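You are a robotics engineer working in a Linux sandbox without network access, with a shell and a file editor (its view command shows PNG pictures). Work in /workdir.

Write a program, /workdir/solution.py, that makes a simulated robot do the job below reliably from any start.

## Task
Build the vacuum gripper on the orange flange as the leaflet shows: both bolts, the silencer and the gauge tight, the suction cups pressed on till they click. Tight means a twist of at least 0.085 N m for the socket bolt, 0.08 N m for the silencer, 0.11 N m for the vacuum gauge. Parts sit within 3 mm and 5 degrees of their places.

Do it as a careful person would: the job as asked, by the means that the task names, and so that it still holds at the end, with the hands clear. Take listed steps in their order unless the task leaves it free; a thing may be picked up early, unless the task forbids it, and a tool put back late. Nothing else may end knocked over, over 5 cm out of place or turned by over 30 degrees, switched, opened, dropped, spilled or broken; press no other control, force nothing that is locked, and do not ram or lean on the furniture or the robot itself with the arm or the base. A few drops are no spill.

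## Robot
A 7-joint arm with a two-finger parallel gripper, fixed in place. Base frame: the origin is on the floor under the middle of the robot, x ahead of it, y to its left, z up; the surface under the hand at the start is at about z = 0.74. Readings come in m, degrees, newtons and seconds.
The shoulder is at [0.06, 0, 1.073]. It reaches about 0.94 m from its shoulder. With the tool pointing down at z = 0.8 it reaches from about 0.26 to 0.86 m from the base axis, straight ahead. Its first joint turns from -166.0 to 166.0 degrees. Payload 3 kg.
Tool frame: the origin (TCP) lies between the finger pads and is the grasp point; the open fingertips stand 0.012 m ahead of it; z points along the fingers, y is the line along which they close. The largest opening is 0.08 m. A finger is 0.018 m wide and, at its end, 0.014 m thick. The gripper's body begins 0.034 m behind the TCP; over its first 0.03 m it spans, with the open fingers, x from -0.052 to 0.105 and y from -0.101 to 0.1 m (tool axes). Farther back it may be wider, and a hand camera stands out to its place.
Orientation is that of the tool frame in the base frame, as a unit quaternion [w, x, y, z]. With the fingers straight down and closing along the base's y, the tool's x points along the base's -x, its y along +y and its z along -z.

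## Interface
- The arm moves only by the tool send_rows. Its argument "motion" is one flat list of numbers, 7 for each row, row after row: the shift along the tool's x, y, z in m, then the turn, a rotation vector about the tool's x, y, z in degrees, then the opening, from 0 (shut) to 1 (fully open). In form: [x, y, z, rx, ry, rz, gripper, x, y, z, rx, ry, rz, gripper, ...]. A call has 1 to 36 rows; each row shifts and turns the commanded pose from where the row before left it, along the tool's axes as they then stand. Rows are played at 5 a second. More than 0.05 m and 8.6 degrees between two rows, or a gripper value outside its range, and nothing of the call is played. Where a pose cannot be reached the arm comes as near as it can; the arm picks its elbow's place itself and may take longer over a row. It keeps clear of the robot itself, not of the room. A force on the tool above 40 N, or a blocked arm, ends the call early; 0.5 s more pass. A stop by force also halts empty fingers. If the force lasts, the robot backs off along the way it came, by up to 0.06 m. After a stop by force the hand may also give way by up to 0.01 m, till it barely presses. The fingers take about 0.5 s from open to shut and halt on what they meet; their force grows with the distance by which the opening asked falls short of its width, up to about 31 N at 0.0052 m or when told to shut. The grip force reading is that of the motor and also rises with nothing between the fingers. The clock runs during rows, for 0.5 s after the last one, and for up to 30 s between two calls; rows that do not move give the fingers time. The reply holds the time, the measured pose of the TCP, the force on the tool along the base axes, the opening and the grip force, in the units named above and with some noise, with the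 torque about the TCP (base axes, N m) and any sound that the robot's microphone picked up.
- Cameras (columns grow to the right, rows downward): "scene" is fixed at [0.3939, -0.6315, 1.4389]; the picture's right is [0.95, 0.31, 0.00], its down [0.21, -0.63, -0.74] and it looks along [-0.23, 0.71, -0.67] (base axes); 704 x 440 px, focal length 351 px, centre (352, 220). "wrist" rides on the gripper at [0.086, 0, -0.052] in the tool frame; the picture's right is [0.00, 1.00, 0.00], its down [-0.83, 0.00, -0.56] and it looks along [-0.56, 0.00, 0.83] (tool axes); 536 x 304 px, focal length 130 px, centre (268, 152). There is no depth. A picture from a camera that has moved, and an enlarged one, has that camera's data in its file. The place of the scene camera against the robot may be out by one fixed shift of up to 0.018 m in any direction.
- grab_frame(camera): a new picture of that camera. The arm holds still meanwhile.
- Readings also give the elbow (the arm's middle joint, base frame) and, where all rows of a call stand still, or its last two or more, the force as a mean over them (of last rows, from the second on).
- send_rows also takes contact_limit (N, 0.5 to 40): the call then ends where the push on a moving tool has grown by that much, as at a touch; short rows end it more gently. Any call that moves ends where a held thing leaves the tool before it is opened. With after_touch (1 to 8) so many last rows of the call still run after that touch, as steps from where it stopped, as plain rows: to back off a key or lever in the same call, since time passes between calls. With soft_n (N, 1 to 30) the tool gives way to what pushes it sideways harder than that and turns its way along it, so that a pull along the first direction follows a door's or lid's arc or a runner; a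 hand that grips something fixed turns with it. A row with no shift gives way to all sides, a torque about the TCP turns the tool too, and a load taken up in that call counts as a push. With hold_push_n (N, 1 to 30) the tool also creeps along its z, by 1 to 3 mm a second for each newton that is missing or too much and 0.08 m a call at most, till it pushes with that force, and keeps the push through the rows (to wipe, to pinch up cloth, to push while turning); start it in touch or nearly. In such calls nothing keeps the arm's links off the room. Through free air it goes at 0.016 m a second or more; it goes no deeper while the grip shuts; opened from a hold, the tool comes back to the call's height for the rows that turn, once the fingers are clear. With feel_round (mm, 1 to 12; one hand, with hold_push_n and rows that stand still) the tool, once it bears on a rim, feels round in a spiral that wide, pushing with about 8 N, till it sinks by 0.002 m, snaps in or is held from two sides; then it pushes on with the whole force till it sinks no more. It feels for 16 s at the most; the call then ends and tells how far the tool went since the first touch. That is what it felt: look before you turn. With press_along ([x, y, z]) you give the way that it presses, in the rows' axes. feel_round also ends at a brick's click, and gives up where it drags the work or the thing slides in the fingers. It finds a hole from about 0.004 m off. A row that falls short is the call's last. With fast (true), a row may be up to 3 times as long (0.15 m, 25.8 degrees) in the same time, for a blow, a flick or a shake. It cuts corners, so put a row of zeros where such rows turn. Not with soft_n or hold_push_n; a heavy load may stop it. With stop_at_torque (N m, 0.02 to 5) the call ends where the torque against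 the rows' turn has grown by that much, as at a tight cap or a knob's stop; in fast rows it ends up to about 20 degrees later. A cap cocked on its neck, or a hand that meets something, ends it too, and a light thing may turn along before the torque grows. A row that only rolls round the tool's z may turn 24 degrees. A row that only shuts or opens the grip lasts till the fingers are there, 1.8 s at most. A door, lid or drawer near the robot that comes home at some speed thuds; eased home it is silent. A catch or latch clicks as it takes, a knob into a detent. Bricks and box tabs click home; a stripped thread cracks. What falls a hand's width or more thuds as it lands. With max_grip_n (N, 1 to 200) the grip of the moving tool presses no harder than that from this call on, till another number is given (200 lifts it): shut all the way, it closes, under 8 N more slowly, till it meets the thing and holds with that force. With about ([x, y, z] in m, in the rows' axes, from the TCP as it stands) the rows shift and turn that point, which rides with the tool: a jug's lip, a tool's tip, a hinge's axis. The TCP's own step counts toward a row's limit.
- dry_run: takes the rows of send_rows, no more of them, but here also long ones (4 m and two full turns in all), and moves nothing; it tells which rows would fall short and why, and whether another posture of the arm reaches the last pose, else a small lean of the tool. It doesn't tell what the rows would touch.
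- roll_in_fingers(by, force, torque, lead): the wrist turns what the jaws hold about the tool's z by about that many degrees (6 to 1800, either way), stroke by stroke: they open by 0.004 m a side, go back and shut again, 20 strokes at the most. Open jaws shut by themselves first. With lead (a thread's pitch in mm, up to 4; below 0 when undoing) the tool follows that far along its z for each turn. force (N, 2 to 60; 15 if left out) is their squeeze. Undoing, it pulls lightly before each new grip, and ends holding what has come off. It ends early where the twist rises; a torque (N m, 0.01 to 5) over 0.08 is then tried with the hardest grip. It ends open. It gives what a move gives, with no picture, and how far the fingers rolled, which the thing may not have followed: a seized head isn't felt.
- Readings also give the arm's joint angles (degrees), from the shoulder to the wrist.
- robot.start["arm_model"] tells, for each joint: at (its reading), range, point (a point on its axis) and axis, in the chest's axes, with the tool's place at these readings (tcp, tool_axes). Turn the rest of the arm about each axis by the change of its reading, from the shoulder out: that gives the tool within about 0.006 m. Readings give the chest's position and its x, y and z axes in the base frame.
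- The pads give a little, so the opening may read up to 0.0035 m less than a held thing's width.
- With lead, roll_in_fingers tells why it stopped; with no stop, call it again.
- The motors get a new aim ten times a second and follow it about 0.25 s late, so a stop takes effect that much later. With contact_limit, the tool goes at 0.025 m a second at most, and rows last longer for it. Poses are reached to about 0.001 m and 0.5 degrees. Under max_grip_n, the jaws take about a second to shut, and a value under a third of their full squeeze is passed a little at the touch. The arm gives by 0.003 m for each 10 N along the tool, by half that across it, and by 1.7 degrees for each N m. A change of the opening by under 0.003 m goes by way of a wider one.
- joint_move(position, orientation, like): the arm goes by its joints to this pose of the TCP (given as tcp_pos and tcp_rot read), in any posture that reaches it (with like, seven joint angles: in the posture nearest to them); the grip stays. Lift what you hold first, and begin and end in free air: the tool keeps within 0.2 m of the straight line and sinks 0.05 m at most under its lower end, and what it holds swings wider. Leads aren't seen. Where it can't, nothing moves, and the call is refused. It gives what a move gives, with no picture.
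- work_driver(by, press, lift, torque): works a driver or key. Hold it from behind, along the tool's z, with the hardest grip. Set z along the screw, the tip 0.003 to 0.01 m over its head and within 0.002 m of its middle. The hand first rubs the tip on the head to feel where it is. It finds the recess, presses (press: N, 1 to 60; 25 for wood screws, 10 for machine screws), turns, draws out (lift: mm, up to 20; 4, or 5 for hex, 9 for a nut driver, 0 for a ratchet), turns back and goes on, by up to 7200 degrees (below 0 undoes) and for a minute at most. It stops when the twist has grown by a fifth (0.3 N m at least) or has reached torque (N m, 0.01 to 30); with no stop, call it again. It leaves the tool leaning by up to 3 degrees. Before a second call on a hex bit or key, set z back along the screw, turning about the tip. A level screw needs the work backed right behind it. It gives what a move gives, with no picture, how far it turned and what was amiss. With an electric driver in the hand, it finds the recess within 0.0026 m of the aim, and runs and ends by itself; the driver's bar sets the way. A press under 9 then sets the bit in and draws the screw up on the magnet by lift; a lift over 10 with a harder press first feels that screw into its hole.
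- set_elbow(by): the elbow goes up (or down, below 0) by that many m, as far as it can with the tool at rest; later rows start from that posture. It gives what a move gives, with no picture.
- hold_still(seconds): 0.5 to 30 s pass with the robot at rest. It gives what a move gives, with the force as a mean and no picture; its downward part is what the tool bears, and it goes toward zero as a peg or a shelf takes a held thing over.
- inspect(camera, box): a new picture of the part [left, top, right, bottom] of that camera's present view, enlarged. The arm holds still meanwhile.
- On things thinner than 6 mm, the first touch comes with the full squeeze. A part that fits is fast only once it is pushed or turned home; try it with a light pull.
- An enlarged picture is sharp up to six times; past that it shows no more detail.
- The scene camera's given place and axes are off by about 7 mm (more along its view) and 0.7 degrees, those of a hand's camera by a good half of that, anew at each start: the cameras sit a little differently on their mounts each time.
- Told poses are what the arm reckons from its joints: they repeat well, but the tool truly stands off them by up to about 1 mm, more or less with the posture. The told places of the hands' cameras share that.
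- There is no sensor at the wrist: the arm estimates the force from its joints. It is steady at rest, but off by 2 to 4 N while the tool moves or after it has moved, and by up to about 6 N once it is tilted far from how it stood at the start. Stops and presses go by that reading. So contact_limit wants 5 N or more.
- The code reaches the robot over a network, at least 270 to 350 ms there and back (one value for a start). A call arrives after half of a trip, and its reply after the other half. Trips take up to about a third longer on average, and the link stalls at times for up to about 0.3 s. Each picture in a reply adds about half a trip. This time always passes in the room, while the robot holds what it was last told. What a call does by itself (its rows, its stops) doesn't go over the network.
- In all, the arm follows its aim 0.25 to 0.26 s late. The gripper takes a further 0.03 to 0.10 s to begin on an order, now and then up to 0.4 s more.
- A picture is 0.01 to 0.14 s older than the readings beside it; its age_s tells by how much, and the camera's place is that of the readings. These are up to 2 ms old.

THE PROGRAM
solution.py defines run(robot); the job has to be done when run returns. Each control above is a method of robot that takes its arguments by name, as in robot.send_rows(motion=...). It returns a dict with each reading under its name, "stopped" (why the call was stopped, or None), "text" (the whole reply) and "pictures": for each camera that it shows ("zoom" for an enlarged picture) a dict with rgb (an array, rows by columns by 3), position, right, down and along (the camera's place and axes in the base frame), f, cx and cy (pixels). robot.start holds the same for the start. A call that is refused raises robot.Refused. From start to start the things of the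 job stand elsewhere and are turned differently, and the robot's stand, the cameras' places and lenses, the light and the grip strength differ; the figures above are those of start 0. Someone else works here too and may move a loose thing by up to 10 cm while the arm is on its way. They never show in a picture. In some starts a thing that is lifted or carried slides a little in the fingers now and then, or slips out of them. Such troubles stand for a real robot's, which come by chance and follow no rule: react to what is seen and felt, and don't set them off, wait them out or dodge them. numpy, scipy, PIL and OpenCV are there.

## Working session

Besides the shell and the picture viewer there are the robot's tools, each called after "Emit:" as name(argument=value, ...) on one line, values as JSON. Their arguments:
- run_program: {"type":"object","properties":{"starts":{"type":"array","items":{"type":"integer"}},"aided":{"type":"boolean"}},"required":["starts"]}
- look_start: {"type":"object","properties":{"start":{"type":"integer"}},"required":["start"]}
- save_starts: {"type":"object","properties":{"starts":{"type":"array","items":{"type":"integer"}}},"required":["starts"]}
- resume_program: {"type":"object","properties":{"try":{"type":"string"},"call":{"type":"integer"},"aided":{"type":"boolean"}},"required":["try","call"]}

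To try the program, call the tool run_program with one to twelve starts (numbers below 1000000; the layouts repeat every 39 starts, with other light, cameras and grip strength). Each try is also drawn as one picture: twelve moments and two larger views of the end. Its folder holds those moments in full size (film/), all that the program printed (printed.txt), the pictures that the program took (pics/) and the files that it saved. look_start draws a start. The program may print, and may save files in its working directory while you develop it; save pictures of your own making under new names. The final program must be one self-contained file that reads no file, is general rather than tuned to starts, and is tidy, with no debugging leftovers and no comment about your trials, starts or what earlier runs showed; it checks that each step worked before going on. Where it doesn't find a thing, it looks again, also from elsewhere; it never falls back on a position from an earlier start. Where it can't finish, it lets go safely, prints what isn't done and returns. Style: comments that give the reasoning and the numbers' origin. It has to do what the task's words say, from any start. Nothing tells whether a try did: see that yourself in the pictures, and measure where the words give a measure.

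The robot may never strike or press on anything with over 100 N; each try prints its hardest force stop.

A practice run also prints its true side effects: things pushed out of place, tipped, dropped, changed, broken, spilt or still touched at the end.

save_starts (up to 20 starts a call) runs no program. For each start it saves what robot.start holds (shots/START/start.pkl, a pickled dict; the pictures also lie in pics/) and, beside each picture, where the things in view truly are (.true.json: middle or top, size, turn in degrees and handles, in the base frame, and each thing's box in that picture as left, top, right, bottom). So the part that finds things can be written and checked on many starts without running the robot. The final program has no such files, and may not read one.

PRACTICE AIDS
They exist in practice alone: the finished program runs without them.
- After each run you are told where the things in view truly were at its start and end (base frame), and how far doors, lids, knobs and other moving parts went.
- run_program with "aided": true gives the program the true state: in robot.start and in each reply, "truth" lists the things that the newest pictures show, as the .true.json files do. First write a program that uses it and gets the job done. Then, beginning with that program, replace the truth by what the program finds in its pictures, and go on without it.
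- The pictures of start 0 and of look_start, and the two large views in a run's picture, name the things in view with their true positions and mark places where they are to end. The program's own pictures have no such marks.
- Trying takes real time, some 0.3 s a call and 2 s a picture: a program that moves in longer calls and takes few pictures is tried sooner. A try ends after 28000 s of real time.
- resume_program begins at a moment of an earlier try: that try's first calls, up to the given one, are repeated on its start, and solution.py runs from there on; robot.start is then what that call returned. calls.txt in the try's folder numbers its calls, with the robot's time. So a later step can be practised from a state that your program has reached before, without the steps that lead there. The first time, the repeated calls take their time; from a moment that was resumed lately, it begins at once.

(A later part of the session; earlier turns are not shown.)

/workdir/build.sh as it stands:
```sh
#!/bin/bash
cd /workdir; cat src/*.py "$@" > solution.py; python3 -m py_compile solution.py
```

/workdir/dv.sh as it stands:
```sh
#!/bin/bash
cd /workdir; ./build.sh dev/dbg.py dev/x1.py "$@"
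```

```bash
cd /workdir; cat dev/dbg.py dev/x1.py; cat dev/stat.py
```

```text
import pickle, time as _time
from PIL import Image as _Image
DBG=[]
def dump(name,obj): pickle.dump(obj,open(name+'.pkl','wb'))
def overlay(fit,name=None):
    ims=[]
    for o in fit.outlines:
        im=cv2.resize(o.view.rgb,None,fx=2,fy=2,interpolation=cv2.INTER_CUBIC)
        for a,g in zip(o.drawn(fit.pose)[0],o.borne_out(fit.pose)):
            cv2.circle(im,(int(round((a[0]*2+.5)*16)),int(round((a[1]*2+.5)*16))),16,(255,255,0) if g else (255,0,255),-1,cv2.LINE_AA,4)
        ims.append(im)
    if name: _Image.fromarray(np.hstack(ims)).save(name+'.jpg',quality=88)
    return ims

def old_key(c,S):
    if 'key_seat' in S['d']:
        for t in c.loose(key_kind): t.pose=t.pose@turn(z=90)
import inspect as _inspect, os as _os
np.set_printoptions(suppress=True,precision=2,linewidth=200)
N=[0]; QUIET=[False]; _LOG=open('log.txt','w',buffering=1)
def log(*a): print(*a,file=_LOG)
_fit0=Fit.__init__
def _fit(self,shape,*a,**k):
    _fit0(self,shape,*a,**k)
    fr=_inspect.currentframe().f_back
    names=[]
    while fr and len(names)<3: names.append(fr.f_code.co_name); fr=fr.f_back
    if any(n in('settle','calibrate','find_flange') for n in names): return
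    tag=[n for n in names if not n.startswith('<')][0]
    nm=[k for k,v in globals().items() if v is shape]
    N[0]+=1; overlay(self,f'o{N[0]:03d}_{tag}'); log(f' o{N[0]}',tag,*nm[:1],f'{self.support:.2f}',self.change.round(2))
Fit.__init__=_fit
CALLS=[0]
def txt(r):
    L=[l for l in r['text'].split('\n') if not l.startswith(('joint angles','elbow','chest','t:','tcp_rot','truth','joints allow','stopped in row'))]
    log('    ','; '.join(L)[:600])
_call0=Arm.call
def _call(self,name,**k):
    r=_call0(self,name,**k)
    extra={a:b for a,b in k.items() if a!='motion'}
    keys=set(r)-{'t','tcp_pos','tcp_rot','wrist_force','moment','width','grasp_force','joint angles','elbow','chest position','chest axes','stopped','text','pictures','mean force','truth',"joints allow a turn about the tool's z of"}; keys={k for k in keys if not k.startswith('stopped in')}
    if name not in('send_rows','hold_still') or (extra and 'max_grip_n' not in extra and 'seconds' not in extra) or r['stopped'] or keys:
        log(f"  t={r['t']}",name,extra,'STOP:'+r['stopped'][:60] if r['stopped'] else ''); txt(r)
    return r
Arm.call=_call
_h0=Arm.home_in
def _h(self,goal,back,point=(0,0,0),within=.35):
    t=self.reply['t']; _h0(self,goal,back,point,within); log('  home_in',(place(self.pose,point)-place(goal,point)).round(2),f"{self.reply['t']-t:.1f}s")
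Arm.home_in=_h
def snap(c,t,spread=(.5,.5,3,1,1,0)):
    v=c.look_at(t.body)
    f=Fit(t.kind.shape,t.pose,[v],spread,c.near(t,t.middle)); return f
def shot(c,name,*bodies):
    _Image.fromarray(c.look_at(*bodies).rgb).save(name+'.jpg')

import traceback as _tb
class _Proxy:
    def __init__(s,r): s.r=r; s.start=r.start; s.Refused=r.Refused
    def __getattr__(s,n):
        f=getattr(s.r,n)
        def g(**k):
            CALLS[0]+=1
            return f(**k)
        return g
def _nm(x): return x.kind.name if isinstance(x,Thing) else x.name if isinstance(x,Kind) else ''
def _trace(cls,name,show=None):
    f=getattr(cls,name)
    def g(self,*a,**k):
        log(f"> {name.replace('close_on','pick')} {' '.join(filter(None,map(_nm,a)))} t={self.arm.reply['t']:.0f} call={CALLS[0]}",*(show(self,*a) if show else ()))
        return f(self,*a,**k)
    setattr(cls,name,g)
_trace(Handler,'close_on',lambda s,t,p:(t.middle.round(0),f'tilt {tilt_of(t.pose):.0f} yaw {p[1]:.0f} lean {p[2]} depth {p[0].depth}'+' ROUGH'*p[0].rough))
for _n in ('put_down','bring','let_go'): _trace(Handler,_n)
_trace(Handler,'slide',lambda s,t,p,st:(st.round(),))
for _n in ('recover','make_room','draw_nearer'): _trace(Job,_n)
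_s0=Cell.survey
def _s(self,*a,**k):
    log(f"> survey t={self.arm.reply['t']:.0f}"); _s0(self,*a,**k); N[0]+=1
    if self.search:
        ims=[]
        for v in self.search.views:
            im=v.rgb.copy()
            for t in self.things:
                if t is self.held: continue
                p=v.project(t.middle); cv2.circle(im,(int(p[0]),int(p[1])),10,(255,255,0),1); cv2.putText(im,t.kind.name.split()[-1][:4],(int(p[0])+10,int(p[1])),0,.45,(255,255,0),1)
            ims.append(im)
        ims+=[ims[0]*0]*(len(ims)%2)
        _Image.fromarray(np.vstack([np.hstack(ims[i:i+2]) for i in range(0,len(ims),2)])).save(f'o{N[0]:03d}_survey.jpg',quality=85)
    for t in self.things:
        if not t.mounted: log('    ',t.kind.name,t.middle.round(0),f'tilt {tilt_of(t.pose):.0f}',f"{getattr(t,'merit',0):.2f}")
Cell.survey=_s
_ho=Job.height_over
def _hov(self,b,t,h):
    r=_ho(self,b,t,h); log('  height',t.kind.name,r and round(r,2),'want',(invert(b.pose)@t.pose)[2,3].round(1)); return r
Job.height_over=_hov
_tw=Job.twist_home
def _twh(self,o):
    t=self.arm.reply['t']; r=_tw(self,o); log('  twist borne',round(r,2),f"{self.arm.reply['t']-t:.0f}s"); return r
Job.twist_home=_twh
_T0=Trouble.__init__
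def _T(self,*a):
    _T0(self,*a); log('!! TROUBLE',*a,[f.name for f in _tb.extract_stack()[:-1] if not f.name.startswith(('_','g','<'))][-4:])
Trouble.__init__=_T
def store(c,name):
    st=c.arm.robot.start
    K=lambda t:None if t is None else c.things.index(t)
    d={k:v for k,v in c.__dict__.items() if k not in('arm','camera','things','search','flange','held','plate','grasp')}
    dump(name,dict(corr=c.camera.correction,mount=c.camera.mount,things=[(t.kind.name,t.pose,t.mounted,{k:v for k,v in t.__dict__.items() if k not in('kind','pose','mounted')}) for t in c.things],d=d,
        model={k:st[k] for k in ('arm_model','chest position')},aim=c.arm.aim,opening=c.arm.opening,held=K(c.held),plate=K(c.plate),grasp=c.grasp and c.grasp.__dict__,calls=CALLS[0],step=STEP[0],
        area=c.search and np.packbits(c.search.area)))
STEP=[0]; STOP=[99]
_a0=Job.attempt
def _a(self,name,step,given):
    STEP[0]=[n for n,_,_ in self.steps()].index(name)
    if STEP[0]<FIRST[0]: return True
    if STEP[0]>=STOP[0]: return False
    log(f"==== {STEP[0]} {name} t={self.arm.reply['t']:.0f} call={CALLS[0]}",np.round(self.arm.reply['joint angles'])); store(self,f'state{STEP[0]:02d}')
    return _a0(self,name,step,given)
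Job.attempt=_a
FIRST=[0]
def restore(robot,blob):
    import base64,zlib
    S=pickle.loads(zlib.decompress(base64.b64decode(blob)))
    CALLS[0]=S['calls']; r=robot.hold_still(seconds=.5)
    robot.start={**r,**S['model'],'pictures':robot.grab_frame(camera='wrist')['pictures']}
    c=Job(robot); c.camera.misses={-i:[0]*6 for i in range(1,50)}; c.camera.mount=c.camera.first_mount=S.get('mount',shift(86.4,0,-52)@turn(y=-34.17)@turn(z=90)); c.camera.correction=S['corr']; c.arm.aim=S['aim']; c.arm.opening=S['opening']; c.__dict__.update(S['d'])
    K={k.name:k for k in list(globals().values()) if isinstance(k,Kind)}
    for n,p,m,e in S['things']:
        t=Thing(K[n],p,m); t.__dict__.update(e); c.things.append(t)
    c.flange=c.things[0]
    old_key(c,S)
    for k in('held','plate'): setattr(c,k,None if S[k] is None else c.things[S[k]])
    if S['grasp']: c.grasp=Grasp(0,0,0); c.grasp.__dict__.update(S['grasp'])
    if S['area'] is not None:
        c.search=Search.__new__(Search); c.search.ground=place(c.flange.pose if c.bench is None else c.bench, grid(span(-600, 700, 3.), span(-400, 450, 3.), [-50])[:, :, 0])
        sh=c.search.ground.shape[:2]; c.search.area=np.unpackbits(S['area'])[:sh[0]*sh[1]].reshape(sh)>0
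    FIRST[0]=S['step']
    if c.bench is None: c.bench=c.flange.pose
    return c
def run(robot):
    robot=_Proxy(robot)
    try:
        c=restore(robot,BLOB) if 'BLOB' in globals() else Job(robot)
        globals().get('experiment',Job.work)(c)
        log('END t=',c.arm.reply['t'])
    except Exception:
        log(_tb.format_exc()); print(_tb.format_exc()[-600:])
import glob,re,sys,os,collections
for pre in sys.argv[1:]:
    tot=collections.Counter(); 
    for d in sorted(glob.glob(f'/workdir/runs/{pre}_*')):
        L=open(d+'/log.txt').read(); o=[]
        for seg in L.split('==== ')[1:]:
            n=int(seg.split()[0])
            if n in(2,3,4,5,9,10,11,12,13,14,15):
                b=seg.count('> bring '); o.append(str(b)+'f'*seg.count('feel_round')); tot[n,'n']+=1; tot[n,'x']+=b>1
            if n in(6,7): o.append('k%d'%seg.count('work_driver')+'!'*seg.count('no recess'))
        y=re.findall(r'check_grip CARTRIDGE \S+ \[ *\S+ +(\S+)',L)
        print(os.path.basename(d)[4:],' '.join(o),'y',y[1] if len(y)>1 else '', 'T',L.count('!! TROUBLE'))
    print(pre,{n:f"{tot[n,'x']}/{tot[n,'n']}" for n in(2,3,4,5,9,10,11,12,13,14,15)})
```

```bash
cd /workdir; cp -r src /tmp/src_040; ./dv.sh; wc -l solution.py; tail -3 solution.py
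```

```text
2242 solution.py
        log('END t=',c.arm.reply['t'])
    except Exception:
        log(_tb.format_exc()); print(_tb.format_exc()[-600:])
```

Emit:
run_program(starts=[110,111,112,113,114,115,116,117,118,119,120,121])

```text
start 110: the program ran to its end; ended at 1349 s after 604 calls; force stops 0; side effects: none; picture: runs/040_start110/film.png
truly, at the start (base frame, m): adapter disc middle [0.547, 0.086, 0.747], turned -157.0 degrees; gripper plate middle [0.682, 0.192, 0.764], turned -59.0 degrees; ejector cartridge middle [0.737, -0.2, 0.758], turned 142.0 degrees; socket bolt middle [0.797, -0.057, 0.756], turned 99.0 degrees; silencer middle [0.813, -0.189, 0.753], turned -78.0 degrees; vacuum gauge middle [0.578, -0.143, 0.753], turned -144.0 degrees; suction cup middle [0.53, -0.06, 0.753], turned 44.0 degrees; suction cup middle [0.698, -0.136, 0.761], turned -53.0 degrees; suction cup middle [0.549, -0.224, 0.753], turned -89.0 degrees; suction cup middle [0.649, 0.017, 0.753], turned -160.0 degrees
truly, at the end (base frame, m): gripper plate middle [0.685, -0.085, 0.827], turned -90.0 degrees; socket bolt middle [0.685, -0.066, 0.801], turned -86.0 degrees; socket bolt middle [0.685, -0.104, 0.801], turned -19.0 degrees; silencer middle [0.685, -0.085, 0.837], turned -69.0 degrees; vacuum gauge middle [0.685, -0.13, 0.85], turned -94.0 degrees; suction cup middle [0.657, -0.155, 0.857], turned 41.0 degrees; suction cup middle [0.714, -0.015, 0.857], turned -157.0 degrees; suction cup middle [0.713, -0.155, 0.857], turned -114.0 degrees; suction cup middle [0.658, -0.015, 0.857], turned 143.0 degrees; gauge stand middle [0.76, 0.04, 0.745], turned -90.0 degrees; peg board middle [0.63, -0.285, 0.747], turned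 -90.0 degrees; leaflet middle [0.972, -0.128, 0.873], turned -88.0 degrees; hex key middle [0.741, -0.345, 0.793], turned -79.0 degrees; drilled block middle [0.733, -0.297, 0.751], turned -79.0 degrees
the adapter disc: the adapter disc is no longer where it was seen
The gripper is built.

start 111: the program ran to its end; ended at 1448 s after 699 calls; force stops 0; side effects: none; picture: runs/040_start111/film.png
truly, at the start (base frame, m): adapter disc middle [0.846, 0.024, 0.747], turned 111.0 degrees; gripper plate middle [0.657, 0.145, 0.764], turned -69.0 degrees; ejector cartridge middle [0.519, -0.083, 0.758], turned 154.0 degrees; socket bolt middle [0.57, -0.092, 0.756], turned 132.0 degrees; socket bolt middle [0.74, -0.434, 0.756], turned -149.0 degrees; silencer middle [0.808, -0.14, 0.753], turned 166.0 degrees; vacuum gauge middle [0.855, -0.074, 0.753], turned -143.0 degrees; suction cup middle [0.525, -0.32, 0.753], turned 137.0 degrees; suction cup middle [0.759, -0.019, 0.753], turned -87.0 degrees; suction cup middle [0.635, -0.184, 0.761], turned -10.0 degrees; suction cup middle [0.793, -0.08, 0.753], turned 24.0 degrees
truly, at the end (base frame, m): gripper plate middle [0.685, -0.085, 0.827], turned -91.0 degrees; silencer middle [0.685, -0.085, 0.837], turned 172.0 degrees; vacuum gauge middle [0.684, -0.13, 0.85], turned -102.0 degrees; suction cup middle [0.714, -0.016, 0.857], turned 176.0 degrees; suction cup middle [0.656, -0.155, 0.857], turned -110.0 degrees; suction cup middle [0.658, -0.015, 0.857], turned -28.0 degrees; suction cup middle [0.712, -0.156, 0.857], turned -134.0 degrees; leaflet middle [1.009, -0.104, 0.873], turned -88.0 degrees; gauge stand middle [0.76, 0.04, 0.745], turned -90.0 degrees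; hex key middle [0.714, -0.354, 0.793], turned -84.0 degrees; drilled block middle [0.708, -0.303, 0.751], turned -83.0 degrees; peg board middle [0.627, -0.253, 0.747], turned -87.0 degrees
the adapter disc: the arm did not get where it was sent (stopped in row 2: the held thing left the tool; the commanded pose is now the measured one)
the gripper plate: the arm did not get where it was sent (stopped in row 10: the held thing left the tool; the commanded pose is now the measured one)
tightening bolt 1: the arm did not get where it was sent (it fell short)
The gripper is built.

start 112: the program ran to its end; ended at 1108 s after 467 calls; force stops 0; side effects: none; picture: runs/040_start112/film.png
truly, at the start (base frame, m): adapter disc middle [0.282, 0.411, 0.747], turned -139.0 degrees; gripper plate middle [0.383, 0.703, 0.764], turned 86.0 degrees; ejector cartridge middle [0.476, 0.184, 0.758], turned -115.0 degrees; socket bolt middle [0.53, 0.488, 0.756], turned -155.0 degrees; silencer middle [0.3, 0.158, 0.753], turned 173.0 degrees; vacuum gauge middle [0.571, 0.333, 0.753], turned -153.0 degrees; suction cup middle [0.277, 0.302, 0.753], turned 166.0 degrees; suction cup middle [0.563, 0.542, 0.753], turned -136.0 degrees; suction cup middle [0.352, 0.535, 0.753], turned 80.0 degrees; suction cup middle [0.548, 0.419, 0.753], turned 107.0 degrees; hex key middle [0.451, 0.227, 0.793], turned -94.0 degrees
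truly, at the end (base frame, m): gripper plate middle [0.435, 0.465, 0.827], turned -90.0 degrees; socket bolt middle [0.435, 0.446, 0.801], turned 95.0 degrees; socket bolt middle [0.435, 0.484, 0.801], turned -119.0 degrees; silencer middle [0.435, 0.465, 0.837], turned -165.0 degrees; vacuum gauge middle [0.435, 0.42, 0.85], turned -141.0 degrees; suction cup middle [0.407, 0.535, 0.857], turned -169.0 degrees; suction cup middle [0.463, 0.535, 0.857], turned -104.0 degrees; suction cup middle [0.407, 0.395, 0.857], turned -31.0 degrees; suction cup middle [0.463, 0.395, 0.857], turned 71.0 degrees; gauge stand middle [0.51, 0.59, 0.745], turned -90.0 degrees; hex key middle [0.448, 0.227, 0.793], turned -95.0 degrees; drilled block middle [0.454, 0.277, 0.751], turned -95.0 degrees; peg board middle [0.38, 0.265, 0.747], turned -90.0 degrees; leaflet middle [0.759, 0.487, 0.873], turned -99.0 degrees
The gripper is built.

start 113: the program ran to its end; ended at 1972 s after 968 calls; force stops 0; side effects: none; picture: runs/040_start113/film.png
truly, at the start (base frame, m): adapter disc middle [0.561, 0.431, 0.747], turned 73.0 degrees; gripper plate middle [0.405, 0.552, 0.764], turned 150.0 degrees; ejector cartridge middle [0.833, 0.158, 0.758], turned -51.0 degrees; silencer middle [0.719, 0.186, 0.753], turned -141.0 degrees; vacuum gauge middle [0.546, 0.583, 0.753], turned 46.0 degrees; suction cup middle [0.691, 0.576, 0.753], turned 101.0 degrees; suction cup middle [0.579, 0.3, 0.753], turned 30.0 degrees; suction cup middle [0.712, 0.512, 0.753], turned -136.0 degrees; suction cup middle [0.662, 0.28, 0.753], turned 121.0 degrees; peg board middle [0.753, 0.279, 0.747], turned -45.0 degrees
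truly, at the end (base frame, m): gripper plate middle [0.651, 0.46, 0.827], turned -45.0 degrees; socket bolt middle [0.637, 0.473, 0.801], turned 95.0 degrees; silencer middle [0.651, 0.46, 0.837], turned -149.0 degrees; vacuum gauge middle [0.682, 0.428, 0.85], turned 75.0 degrees; suction cup middle [0.582, 0.49, 0.857], turned -151.0 degrees; suction cup middle [0.72, 0.43, 0.857], turned 30.0 degrees; suction cup middle [0.68, 0.39, 0.857], turned -179.0 degrees; suction cup middle [0.621, 0.53, 0.857], turned 105.0 degrees; hex key middle [0.859, 0.332, 0.793], turned -29.0 degrees; gauge stand middle [0.615, 0.601, 0.745], turned -45.0 degrees; drilled block middle [0.821, 0.365, 0.751], turned -39.0 degrees; peg board middle [0.753, 0.278, 0.747], turned -48.0 degrees; leaflet middle [0.819, 0.741, 0.873], turned -59.0 degrees
the gripper plate: something on the bench has been moved
tightening bolt 1: the hex key does not show in the fingers as it should
The gripper is built.

start 114: the program ran to its end; ended at 1169 s after 500 calls; force stops 0; side effects: none; picture: runs/040_start114/film.png
truly, at the start (base frame, m): adapter disc middle [0.305, 0.382, 0.747], turned 56.0 degrees; gripper plate middle [0.202, 0.609, 0.764], turned -3.0 degrees; ejector cartridge middle [0.565, 0.538, 0.758], turned 146.0 degrees; socket bolt middle [0.385, 0.69, 0.756], turned -66.0 degrees; socket bolt middle [0.511, 0.623, 0.756], turned -6.0 degrees; silencer middle [0.395, 0.386, 0.753], turned -117.0 degrees; vacuum gauge middle [0.437, 0.546, 0.753], turned -153.0 degrees; suction cup middle [0.609, 0.499, 0.753], turned -160.0 degrees; suction cup middle [0.428, 0.269, 0.753], turned 115.0 degrees; suction cup middle [0.665, 0.413, 0.753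], turned -39.0 degrees; suction cup middle [0.548, 0.267, 0.761], turned -168.0 degrees
truly, at the end (base frame, m): gripper plate middle [0.438, 0.46, 0.827], turned -45.0 degrees; socket bolt middle [0.425, 0.473, 0.801], turned 125.0 degrees; socket bolt middle [0.452, 0.446, 0.801], turned -21.0 degrees; silencer middle [0.438, 0.46, 0.837], turned -80.0 degrees; vacuum gauge middle [0.47, 0.428, 0.85], turned 167.0 degrees; suction cup middle [0.507, 0.43, 0.857], turned 159.0 degrees; suction cup middle [0.468, 0.391, 0.857], turned 128.0 degrees; suction cup middle [0.409, 0.529, 0.857], turned -23.0 degrees; suction cup middle [0.369, 0.49, 0.857], turned -139.0 degrees; gauge stand middle [0.403, 0.601, 0.745], turned -45.0 degrees; drilled block middle [0.571, 0.38, 0.751], turned -57.0 degrees; peg board middle [0.518, 0.283, 0.747], turned -48.0 degrees; leaflet middle [0.603, 0.747, 0.873], turned -52.0 degrees
The gripper is built.

start 115: the program ran to its end; ended at 1390 s after 548 calls; force stops 0; side effects: none; picture: runs/040_start115/film.png
truly, at the start (base frame, m): adapter disc middle [0.308, 0.632, 0.747], turned -42.0 degrees; gripper plate middle [0.358, 0.768, 0.764], turned 162.0 degrees; ejector cartridge middle [0.494, 0.63, 0.758], turned -93.0 degrees; socket bolt middle [0.473, 0.466, 0.756], turned -39.0 degrees; socket bolt middle [0.717, 0.326, 0.756], turned 117.0 degrees; silencer middle [0.66, 0.579, 0.753], turned -175.0 degrees; vacuum gauge middle [0.575, 0.65, 0.753], turned 55.0 degrees; suction cup middle [0.404, 0.627, 0.753], turned 165.0 degrees; suction cup middle [0.551, 0.598, 0.753], turned 160.0 degrees; suction cup middle [0.395, 0.526, 0.753], turned -44.0 degrees; suction cup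 middle [0.636, 0.195, 0.753], turned -57.0 degrees
truly, at the end (base frame, m): gripper plate middle [0.509, 0.531, 0.827], turned -45.0 degrees; socket bolt middle [0.522, 0.517, 0.801], turned -9.0 degrees; socket bolt middle [0.496, 0.544, 0.801], turned -22.0 degrees; silencer middle [0.509, 0.531, 0.837], turned 41.0 degrees; vacuum gauge middle [0.541, 0.499, 0.85], turned -66.0 degrees; suction cup middle [0.539, 0.461, 0.857], turned -97.0 degrees; suction cup middle [0.479, 0.6, 0.857], turned 138.0 degrees; suction cup middle [0.579, 0.501, 0.857], turned 108.0 degrees; suction cup middle [0.44, 0.56, 0.857], turned -17.0 degrees; gauge stand middle [0.474, 0.672, 0.745], turned -45.0 degrees; drilled block middle [0.668, 0.471, 0.751], turned -52.0 degrees; peg board middle [0.612, 0.35, 0.747], turned -45.0 degrees; leaflet middle [0.629, 0.833, 0.873], turned -41.0 degrees
The gripper is built.

start 116: the program ran to its end; ended at 1200 s after 528 calls; force stops 0; side effects: none; picture: runs/040_start116/film.png
truly, at the start (base frame, m): adapter disc middle [0.343, 0.435, 0.747], turned -128.0 degrees; gripper plate middle [0.446, 0.593, 0.764], turned 176.0 degrees; ejector cartridge middle [0.326, 0.227, 0.758], turned -113.0 degrees; silencer middle [0.441, 0.471, 0.753], turned -26.0 degrees; vacuum gauge middle [0.651, 0.337, 0.753], turned 47.0 degrees; suction cup middle [0.329, 0.324, 0.753], turned 96.0 degrees; suction cup middle [0.677, 0.101, 0.753], turned 115.0 degrees; suction cup middle [0.323, 0.071, 0.753], turned -44.0 degrees; suction cup middle [0.392, 0.248, 0.753], turned 147.0 degrees; hex key middle [0.531, 0.107, 0.793], turned -88.0 degrees; peg board middle [0.43, 0.115, 0.747], turned -90.0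 degrees; drilled block middle [0.53, 0.157, 0.751], turned -88.0 degrees
truly, at the end (base frame, m): gripper plate middle [0.485, 0.315, 0.827], turned -91.0 degrees; socket bolt middle [0.485, 0.334, 0.801], turned 24.0 degrees; silencer middle [0.485, 0.315, 0.837], turned -27.0 degrees; vacuum gauge middle [0.485, 0.27, 0.85], turned 72.0 degrees; suction cup middle [0.456, 0.245, 0.857], turned 67.0 degrees; suction cup middle [0.514, 0.385, 0.857], turned 150.0 degrees; suction cup middle [0.458, 0.385, 0.857], turned -14.0 degrees; suction cup middle [0.512, 0.245, 0.857], turned 30.0 degrees; gauge stand middle [0.56, 0.44, 0.745], turned -90.0 degrees; hex key middle [0.529, 0.109, 0.793], turned -89.0 degrees; drilled block middle [0.53, 0.157, 0.751], turned -88.0 degrees; leaflet middle [0.793, 0.386, 0.873], turned -87.0 degrees; peg board middle [0.43, 0.115, 0.747], turned -90.0 degrees
The gripper is built.

start 117: the program ran to its end; ended at 1510 s after 700 calls; force stops 0; side effects: none; picture: runs/040_start117/film.png
truly, at the start (base frame, m): adapter disc middle [0.29, 0.414, 0.747], turned 4.0 degrees; gripper plate middle [0.203, 0.615, 0.764], turned -175.0 degrees; ejector cartridge middle [0.406, 0.361, 0.758], turned 82.0 degrees; silencer middle [0.651, 0.285, 0.753], turned -34.0 degrees; vacuum gauge middle [0.484, 0.599, 0.753], turned -88.0 degrees; suction cup middle [0.587, 0.46, 0.753], turned -172.0 degrees; suction cup middle [0.373, 0.295, 0.753], turned 32.0 degrees; suction cup middle [0.534, 0.501, 0.753], turned 110.0 degrees; suction cup middle [0.675, 0.241, 0.753], turned -49.0 degrees; hex key middle [0.618, 0.332, 0.793], turned -41.0 degrees; peg board middle [0.541, 0.279, 0.747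], turned -45.0 degrees; gauge stand middle [0.403, 0.601, 0.745], turned -45.0 degrees; drilled block middle [0.58, 0.365, 0.751], turned -41.0 degrees
truly, at the end (base frame, m): gripper plate middle [0.439, 0.46, 0.827], turned -45.0 degrees; socket bolt middle [0.452, 0.446, 0.801], turned 41.0 degrees; socket bolt middle [0.425, 0.473, 0.801], turned -143.0 degrees; silencer middle [0.439, 0.46, 0.837], turned -80.0 degrees; vacuum gauge middle [0.47, 0.428, 0.85], turned 24.0 degrees; suction cup middle [0.409, 0.529, 0.857], turned -134.0 degrees; suction cup middle [0.468, 0.39, 0.857], turned 38.0 degrees; suction cup middle [0.508, 0.43, 0.857], turned -77.0 degrees; suction cup middle [0.37, 0.489, 0.857], turned -21.0 degrees; gauge stand middle [0.403, 0.601, 0.745], turned -45.0 degrees; hex key middle [0.619, 0.33, 0.793], turned -42.0 degrees; drilled block middle [0.58, 0.365, 0.751], turned -41.0 degrees; leaflet middle [0.645, 0.67, 0.873], turned -47.0 degrees; peg board middle [0.541, 0.279, 0.747], turned -45.0 degrees
the vacuum gauge: the vacuum gauge is not in the fingers as it should be
the vacuum gauge: the vacuum gauge does not go in
The gripper is built.

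start 118: the program ran to its end; ended at 1257 s after 617 calls; force stops 0; side effects: none; picture: runs/040_start118/film.png
truly, at the start (base frame, m): adapter disc middle [0.331, 0.398, 0.747], turned 37.0 degrees; gripper plate middle [0.39, 0.548, 0.764], turned -36.0 degrees; ejector cartridge middle [0.506, 0.261, 0.758], turned 67.0 degrees; socket bolt middle [0.524, 0.208, 0.756], turned -167.0 degrees; silencer middle [0.786, 0.369, 0.753], turned 15.0 degrees; vacuum gauge middle [0.407, 0.367, 0.753], turned 16.0 degrees; suction cup middle [0.548, 0.518, 0.753], turned 158.0 degrees; suction cup middle [0.789, 0.141, 0.753], turned 26.0 degrees; suction cup middle [0.604, 0.415, 0.761], turned -96.0 degrees; suction cup middle [0.567, 0.321, 0.761], turned -62.0 degrees; peg board middle [0.636, 0.269, 0.747], turned -49.0 degrees
truly, at the end (base frame, m): gripper plate middle [0.545, 0.424, 0.827], turned -46.0 degrees; socket bolt middle [0.531, 0.438, 0.801], turned -163.0 degrees; socket bolt middle [0.558, 0.411, 0.801], turned -150.0 degrees; silencer middle [0.545, 0.424, 0.837], turned -153.0 degrees; vacuum gauge middle [0.576, 0.392, 0.85], turned 49.0 degrees; suction cup middle [0.573, 0.354, 0.857], turned 136.0 degrees; suction cup middle [0.476, 0.455, 0.857], turned 70.0 degrees; suction cup middle [0.516, 0.494, 0.857], turned -63.0 degrees; suction cup middle [0.613, 0.394, 0.857], turned 30.0 degrees; gauge stand middle [0.509, 0.566, 0.745], turned -45.0 degrees; leaflet middle [0.681, 0.642, 0.873], turned -33.0 degrees; peg board middle [0.635, 0.269, 0.747], turned -48.0 degrees; drilled block middle [0.711, 0.319, 0.751], turned -41.0 degrees
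tightening bolt 1: the arm did not get where it was sent (stopped in row 4: the held thing left the tool; the commanded pose is now the measured one)
The gripper is built.

start 119: the program ran to its end; ended at 1205 s after 521 calls; force stops 0; side effects: none; picture: runs/040_start119/film.png
truly, at the start (base frame, m): adapter disc middle [0.268, 0.447, 0.747], turned -93.0 degrees; gripper plate middle [0.248, 0.691, 0.764], turned 177.0 degrees; silencer middle [0.522, 0.436, 0.753], turned -1.0 degrees; vacuum gauge middle [0.342, 0.377, 0.753], turned -174.0 degrees; suction cup middle [0.428, 0.26, 0.753], turned -163.0 degrees; suction cup middle [0.512, 0.614, 0.753], turned -127.0 degrees; suction cup middle [0.688, 0.23, 0.753], turned 51.0 degrees; suction cup middle [0.481, 0.393, 0.753], turned 135.0 degrees
truly, at the end (base frame, m): gripper plate middle [0.439, 0.46, 0.827], turned -45.0 degrees; socket bolt middle [0.452, 0.446, 0.801], turned 154.0 degrees; socket bolt middle [0.425, 0.473, 0.801], turned 74.0 degrees; silencer middle [0.439, 0.46, 0.837], turned -64.0 degrees; vacuum gauge middle [0.47, 0.428, 0.85], turned -137.0 degrees; suction cup middle [0.468, 0.391, 0.857], turned -148.0 degrees; suction cup middle [0.508, 0.43, 0.857], turned -179.0 degrees; suction cup middle [0.369, 0.49, 0.857], turned 96.0 degrees; suction cup middle [0.409, 0.529, 0.857], turned 62.0 degrees; gauge stand middle [0.403, 0.601, 0.745], turned -45.0 degrees; hex key middle [0.653, 0.342, 0.793], turned -38.0 degrees; drilled block middle [0.614, 0.373, 0.751], turned -38.0 degrees; peg board middle [0.541, 0.279, 0.747], turned -45.0 degrees; leaflet middle [0.617, 0.73, 0.873], turned -46.0 degrees
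The gripper is built.

start 120: the program ran to its end; ended at 1367 s after 586 calls; force stops 0; side effects: none; picture: runs/040_start120/film.png
truly, at the start (base frame, m): adapter disc middle [0.59, -0.509, 0.747], turned 46.0 degrees; gripper plate middle [0.62, -0.235, 0.764], turned -140.0 degrees; ejector cartridge middle [0.403, -0.5, 0.758], turned 121.0 degrees; socket bolt middle [0.396, -0.3, 0.756], turned -57.0 degrees; silencer middle [0.343, -0.576, 0.753], turned 80.0 degrees; vacuum gauge middle [0.303, -0.411, 0.753], turned 5.0 degrees; suction cup middle [0.694, -0.462, 0.753], turned 179.0 degrees; suction cup middle [0.513, -0.492, 0.753], turned -145.0 degrees; suction cup middle [0.183, -0.49, 0.753], turned 142.0 degrees; suction cup middle [0.405, -0.368, 0.753], turned -28.0 degrees; peg board middle [0.315, -0.506, 0.747], turned -135.0 degrees; hex key middle [0.386, -0.649, 0.793], turned -135.0 degrees; drilled block middle [0.421, -0.614, 0.751], turned -135.0 degrees
truly, at the end (base frame, m): gripper plate middle [0.495, -0.403, 0.827], turned -135.0 degrees; socket bolt middle [0.482, -0.416, 0.801], turned -59.0 degrees; socket bolt middle [0.508, -0.39, 0.801], turned 114.0 degrees; silencer middle [0.495, -0.403, 0.837], turned 104.0 degrees; vacuum gauge middle [0.463, -0.435, 0.85], turned 54.0 degrees; suction cup middle [0.525, -0.334, 0.857], turned -162.0 degrees; suction cup middle [0.465, -0.472, 0.857], turned 42.0 degrees; suction cup middle [0.564, -0.373, 0.857], turned -172.0 degrees; suction cup middle [0.426, -0.432, 0.857], turned -17.0 degrees; gauge stand middle [0.666, -0.401, 0.745], turned -149.0 degrees; peg board middle [0.315, -0.506, 0.747], turned -135.0 degrees; drilled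 block middle [0.421, -0.614, 0.751], turned -135.0 degrees; hex key middle [0.383, -0.648, 0.793], turned -136.0 degrees; leaflet middle [0.782, -0.572, 0.873], turned -135.0 degrees
The gripper is built.

start 121: the program ran to its end; ended at 1482 s after 707 calls; force stops 0; side effects: none; picture: runs/040_start121/film.png
truly, at the start (base frame, m): adapter disc middle [0.455, 0.428, 0.747], turned 157.0 degrees; gripper plate middle [0.285, 0.752, 0.764], turned 119.0 degrees; ejector cartridge middle [0.462, 0.599, 0.758], turned 83.0 degrees; socket bolt middle [0.664, 0.436, 0.756], turned -27.0 degrees; socket bolt middle [0.615, 0.462, 0.756], turned -168.0 degrees; silencer middle [0.591, 0.506, 0.753], turned 27.0 degrees; vacuum gauge middle [0.386, 0.625, 0.753], turned 18.0 degrees; suction cup middle [0.55, 0.608, 0.753], turned -124.0 degrees; suction cup middle [0.813, 0.327, 0.753], turned -172.0 degrees; suction cup middle [0.617, 0.561, 0.753], turned 128.0 degrees; suction cup middle [0.555, 0.266, 0.753], turned 91.0 degrees
truly, at the end (base frame, m): gripper plate middle [0.509, 0.531, 0.827], turned -45.0 degrees; silencer middle [0.509, 0.531, 0.837], turned -36.0 degrees; vacuum gauge middle [0.54, 0.499, 0.85], turned 35.0 degrees; suction cup middle [0.538, 0.461, 0.857], turned 174.0 degrees; suction cup middle [0.479, 0.6, 0.857], turned 40.0 degrees; suction cup middle [0.44, 0.56, 0.857], turned 113.0 degrees; suction cup middle [0.578, 0.501, 0.857], turned 63.0 degrees; hex key middle [0.758, 0.481, 0.793], turned -29.0 degrees; leaflet middle [0.762, 0.694, 0.873], turned -43.0 degrees; gauge stand middle [0.474, 0.672, 0.745], turned -45.0 degrees; drilled block middle [0.715, 0.507, 0.751], turned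 -32.0 degrees; peg board middle [0.612, 0.35, 0.747], turned -45.0 degrees
The gripper is built.
```

```bash
cd /workdir; python3 dev/stat.py 038 040; grep -h "TROUBLE" runs/040_*/log.txt | cut -c1-200; ls runs/040_start117 | head -30; cat runs/040_start117/printed.txt
```

```text
start35 1 2 1 1 k3 k3 1 1 1 1 1 1 1 y 0.27 T 2
start57 1 1 1 1 k4 k4 1 1 1 1 1 1 1 y 0.15 T 1
start60 1 1 1 1 k5!! k5 1 1 1 1 1 1 1 y 0.04 T 0
start62 1 2 1 1 k4 k4 1 1 1 1 1 1 1 y 0.1 T 0
start63 1 1 1 1 k4 k4!! 1 1 1 1 1 1 1 y 0.34 T 1
start65 1 1 1 1 k4 k5!! 1 1 1 1 1 1 1 y -0.21 T 0
start66 1 1 1 1 k3 k4 1 1 1 1 1 1 1 y 0.01 T 1
start67 1 2f 1 1 k3 k6 1 1 1 1 1 1 1 y 0.21 T 1
start68 2f 1 1 1 k3 k4 2f 2 1 1 1 1 1 y 0.66 T 0
start69 1 1 1 1 k4 k3 2 2f 1 1 1 1 1 y 0.01 T 0
start74 1 1 1 1 k3 k3 1 1 1 1 1 1 1 y -0.19 T 0
start82 1 1 1 1 k4 k3 1 1 1 1 1 1 1 y -0.31 T 0
038 {2: '1/12', 3: '3/12', 4: '0/12', 5: '0/12', 9: '2/12', 10: '2/12', 11: '0/12', 12: '0/12', 13: '0/12', 14: '0/12', 15: '0/12'}
start110 1 1 1 1 k4 k4 1 1 1 1 1 1 1 y 0.01 T 1
start111 1 3 1 1 k4 k3 1 1 1 1 1 1 1 y -0. T 5
start112 1 1 1 1 k3 k3 1 1 1 1 1 1 1 y 0.06 T 0
start113 1 1 1 1 k3 k4 1 1 1 1 1 1 1 y -0.11 T 2
start114 1 1 1 1 k4 k3 1 1 1 1 1 1 1 y 0.35 T 0
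start115 1 1 1 1 k4 k7!!!! 1 1 1 1 1 1 1 y -0.07 T 0
start116 1 1 1 1 k3 k4 1 1 1 1 1 1 1 y -0.13 T 0
start117 1 1 1 1 k3 k5!! 1 1 6fff 1 1 1 1 y 0.08 T 4
start118 1 1 1 1 k3 k4 1 1 1 1 1 1 1 y 0.1 T 2
start119 1 1 1 1 k4 k3 1 1 1 1 1 1 1 y 0.06 T 0
start120 2 1 1 1 k4!! k5!! 1 1 1 1 1 1 1 y -0.24 T 0
start121 2 1 1 1 k4 k4 1 1 1 1 1 1 1 y -0.05 T 0
040 {2: '2/12', 3: '1/12', 4: '0/12', 5: '0/12', 9: '0/12', 10: '0/12', 11: '1/12', 12: '0/12', 13: '0/12', 14: '0/12', 15: '0/12'}
!! TROUBLE the adapter disc is no longer where it was seen ['fetch', 'pick', 'close_on', 'look_again']
!! TROUBLE the arm did not get where it was sent (stopped in row 2: the held thing left the tool; the commanded pose is now the measured one) ['fit_disc', 'mount', 'fetch', 'put_down']
!! TROUBLE the adapter disc is not in the fingers as it should be ['work', 'attempt', 'recover', 'check_grip']
!! TROUBLE the arm did not get where it was sent (stopped in row 10: the held thing left the tool; the commanded pose is now the measured one) ['mount', 'insert', 'bring', 'travel']
!! TROUBLE the gripper plate is not in the fingers as it should be ['work', 'attempt', 'recover', 'check_grip']
!! TROUBLE the arm did not get where it was sent (it fell short) ['run', 'work', 'attempt', 'tighten_bolt']
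!! TROUBLE something on the bench has been moved ['clear_under_plate', 'move_away', 'pick', 'close_on']
!! TROUBLE the hex key does not show in the fingers as it should ['tighten_bolt', 'take_key', 'pick', 'check_grip']
!! TROUBLE the vacuum gauge is not in the fingers as it should be ['mount', 'fetch', 'pick', 'check_grip']
!! TROUBLE the arm did not get where it was sent (stopped in row 1: the held thing left the tool; the commanded pose is now the measured one) ['work', 'attempt', 'recover', 'withdraw']
!! TROUBLE the vacuum gauge is not in the fingers as it should be ['work', 'attempt', 'recover', 'check_grip']
!! TROUBLE the vacuum gauge does not go in ['attempt', 'screw_on', 'mount', 'insert']
!! TROUBLE the arm did not get where it was sent (stopped in row 4: the held thing left the tool; the commanded pose is now the measured one) ['take_key', 'return_key', 'insert', 'bring']
!! TROUBLE the hex key is not in the fingers as it should be ['work', 'attempt', 'recover', 'check_grip']
calls.txt
film
film.png
log.txt
o001_survey.jpg
o002_fit_resting.jpg
o003_fit_resting.jpg
o004_fit_resting.jpg
o005_fit_resting.jpg
o006_fit_resting.jpg
o007_fit_resting.jpg
o008_check_grip.jpg
o009_check_grip.jpg
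o010_bring.jpg
o011_check_grip.jpg
o012_bring.jpg
o013_check_grip.jpg
o014_height_over.jpg
o015_height_over.jpg
o016_height_over.jpg
o017_fit_resting.jpg
o018_fit_resting.jpg
o019_fit_resting.jpg
o020_fit_resting.jpg
o021_fit_resting.jpg
o022_check_grip.jpg
o023_check_grip.jpg
o024_check_grip.jpg
o025_bring.jpg
o026_check_grip.jpg
the vacuum gauge: the vacuum gauge is not in the fingers as it should be
the vacuum gauge: the vacuum gauge does not go in
The gripper is built.
```

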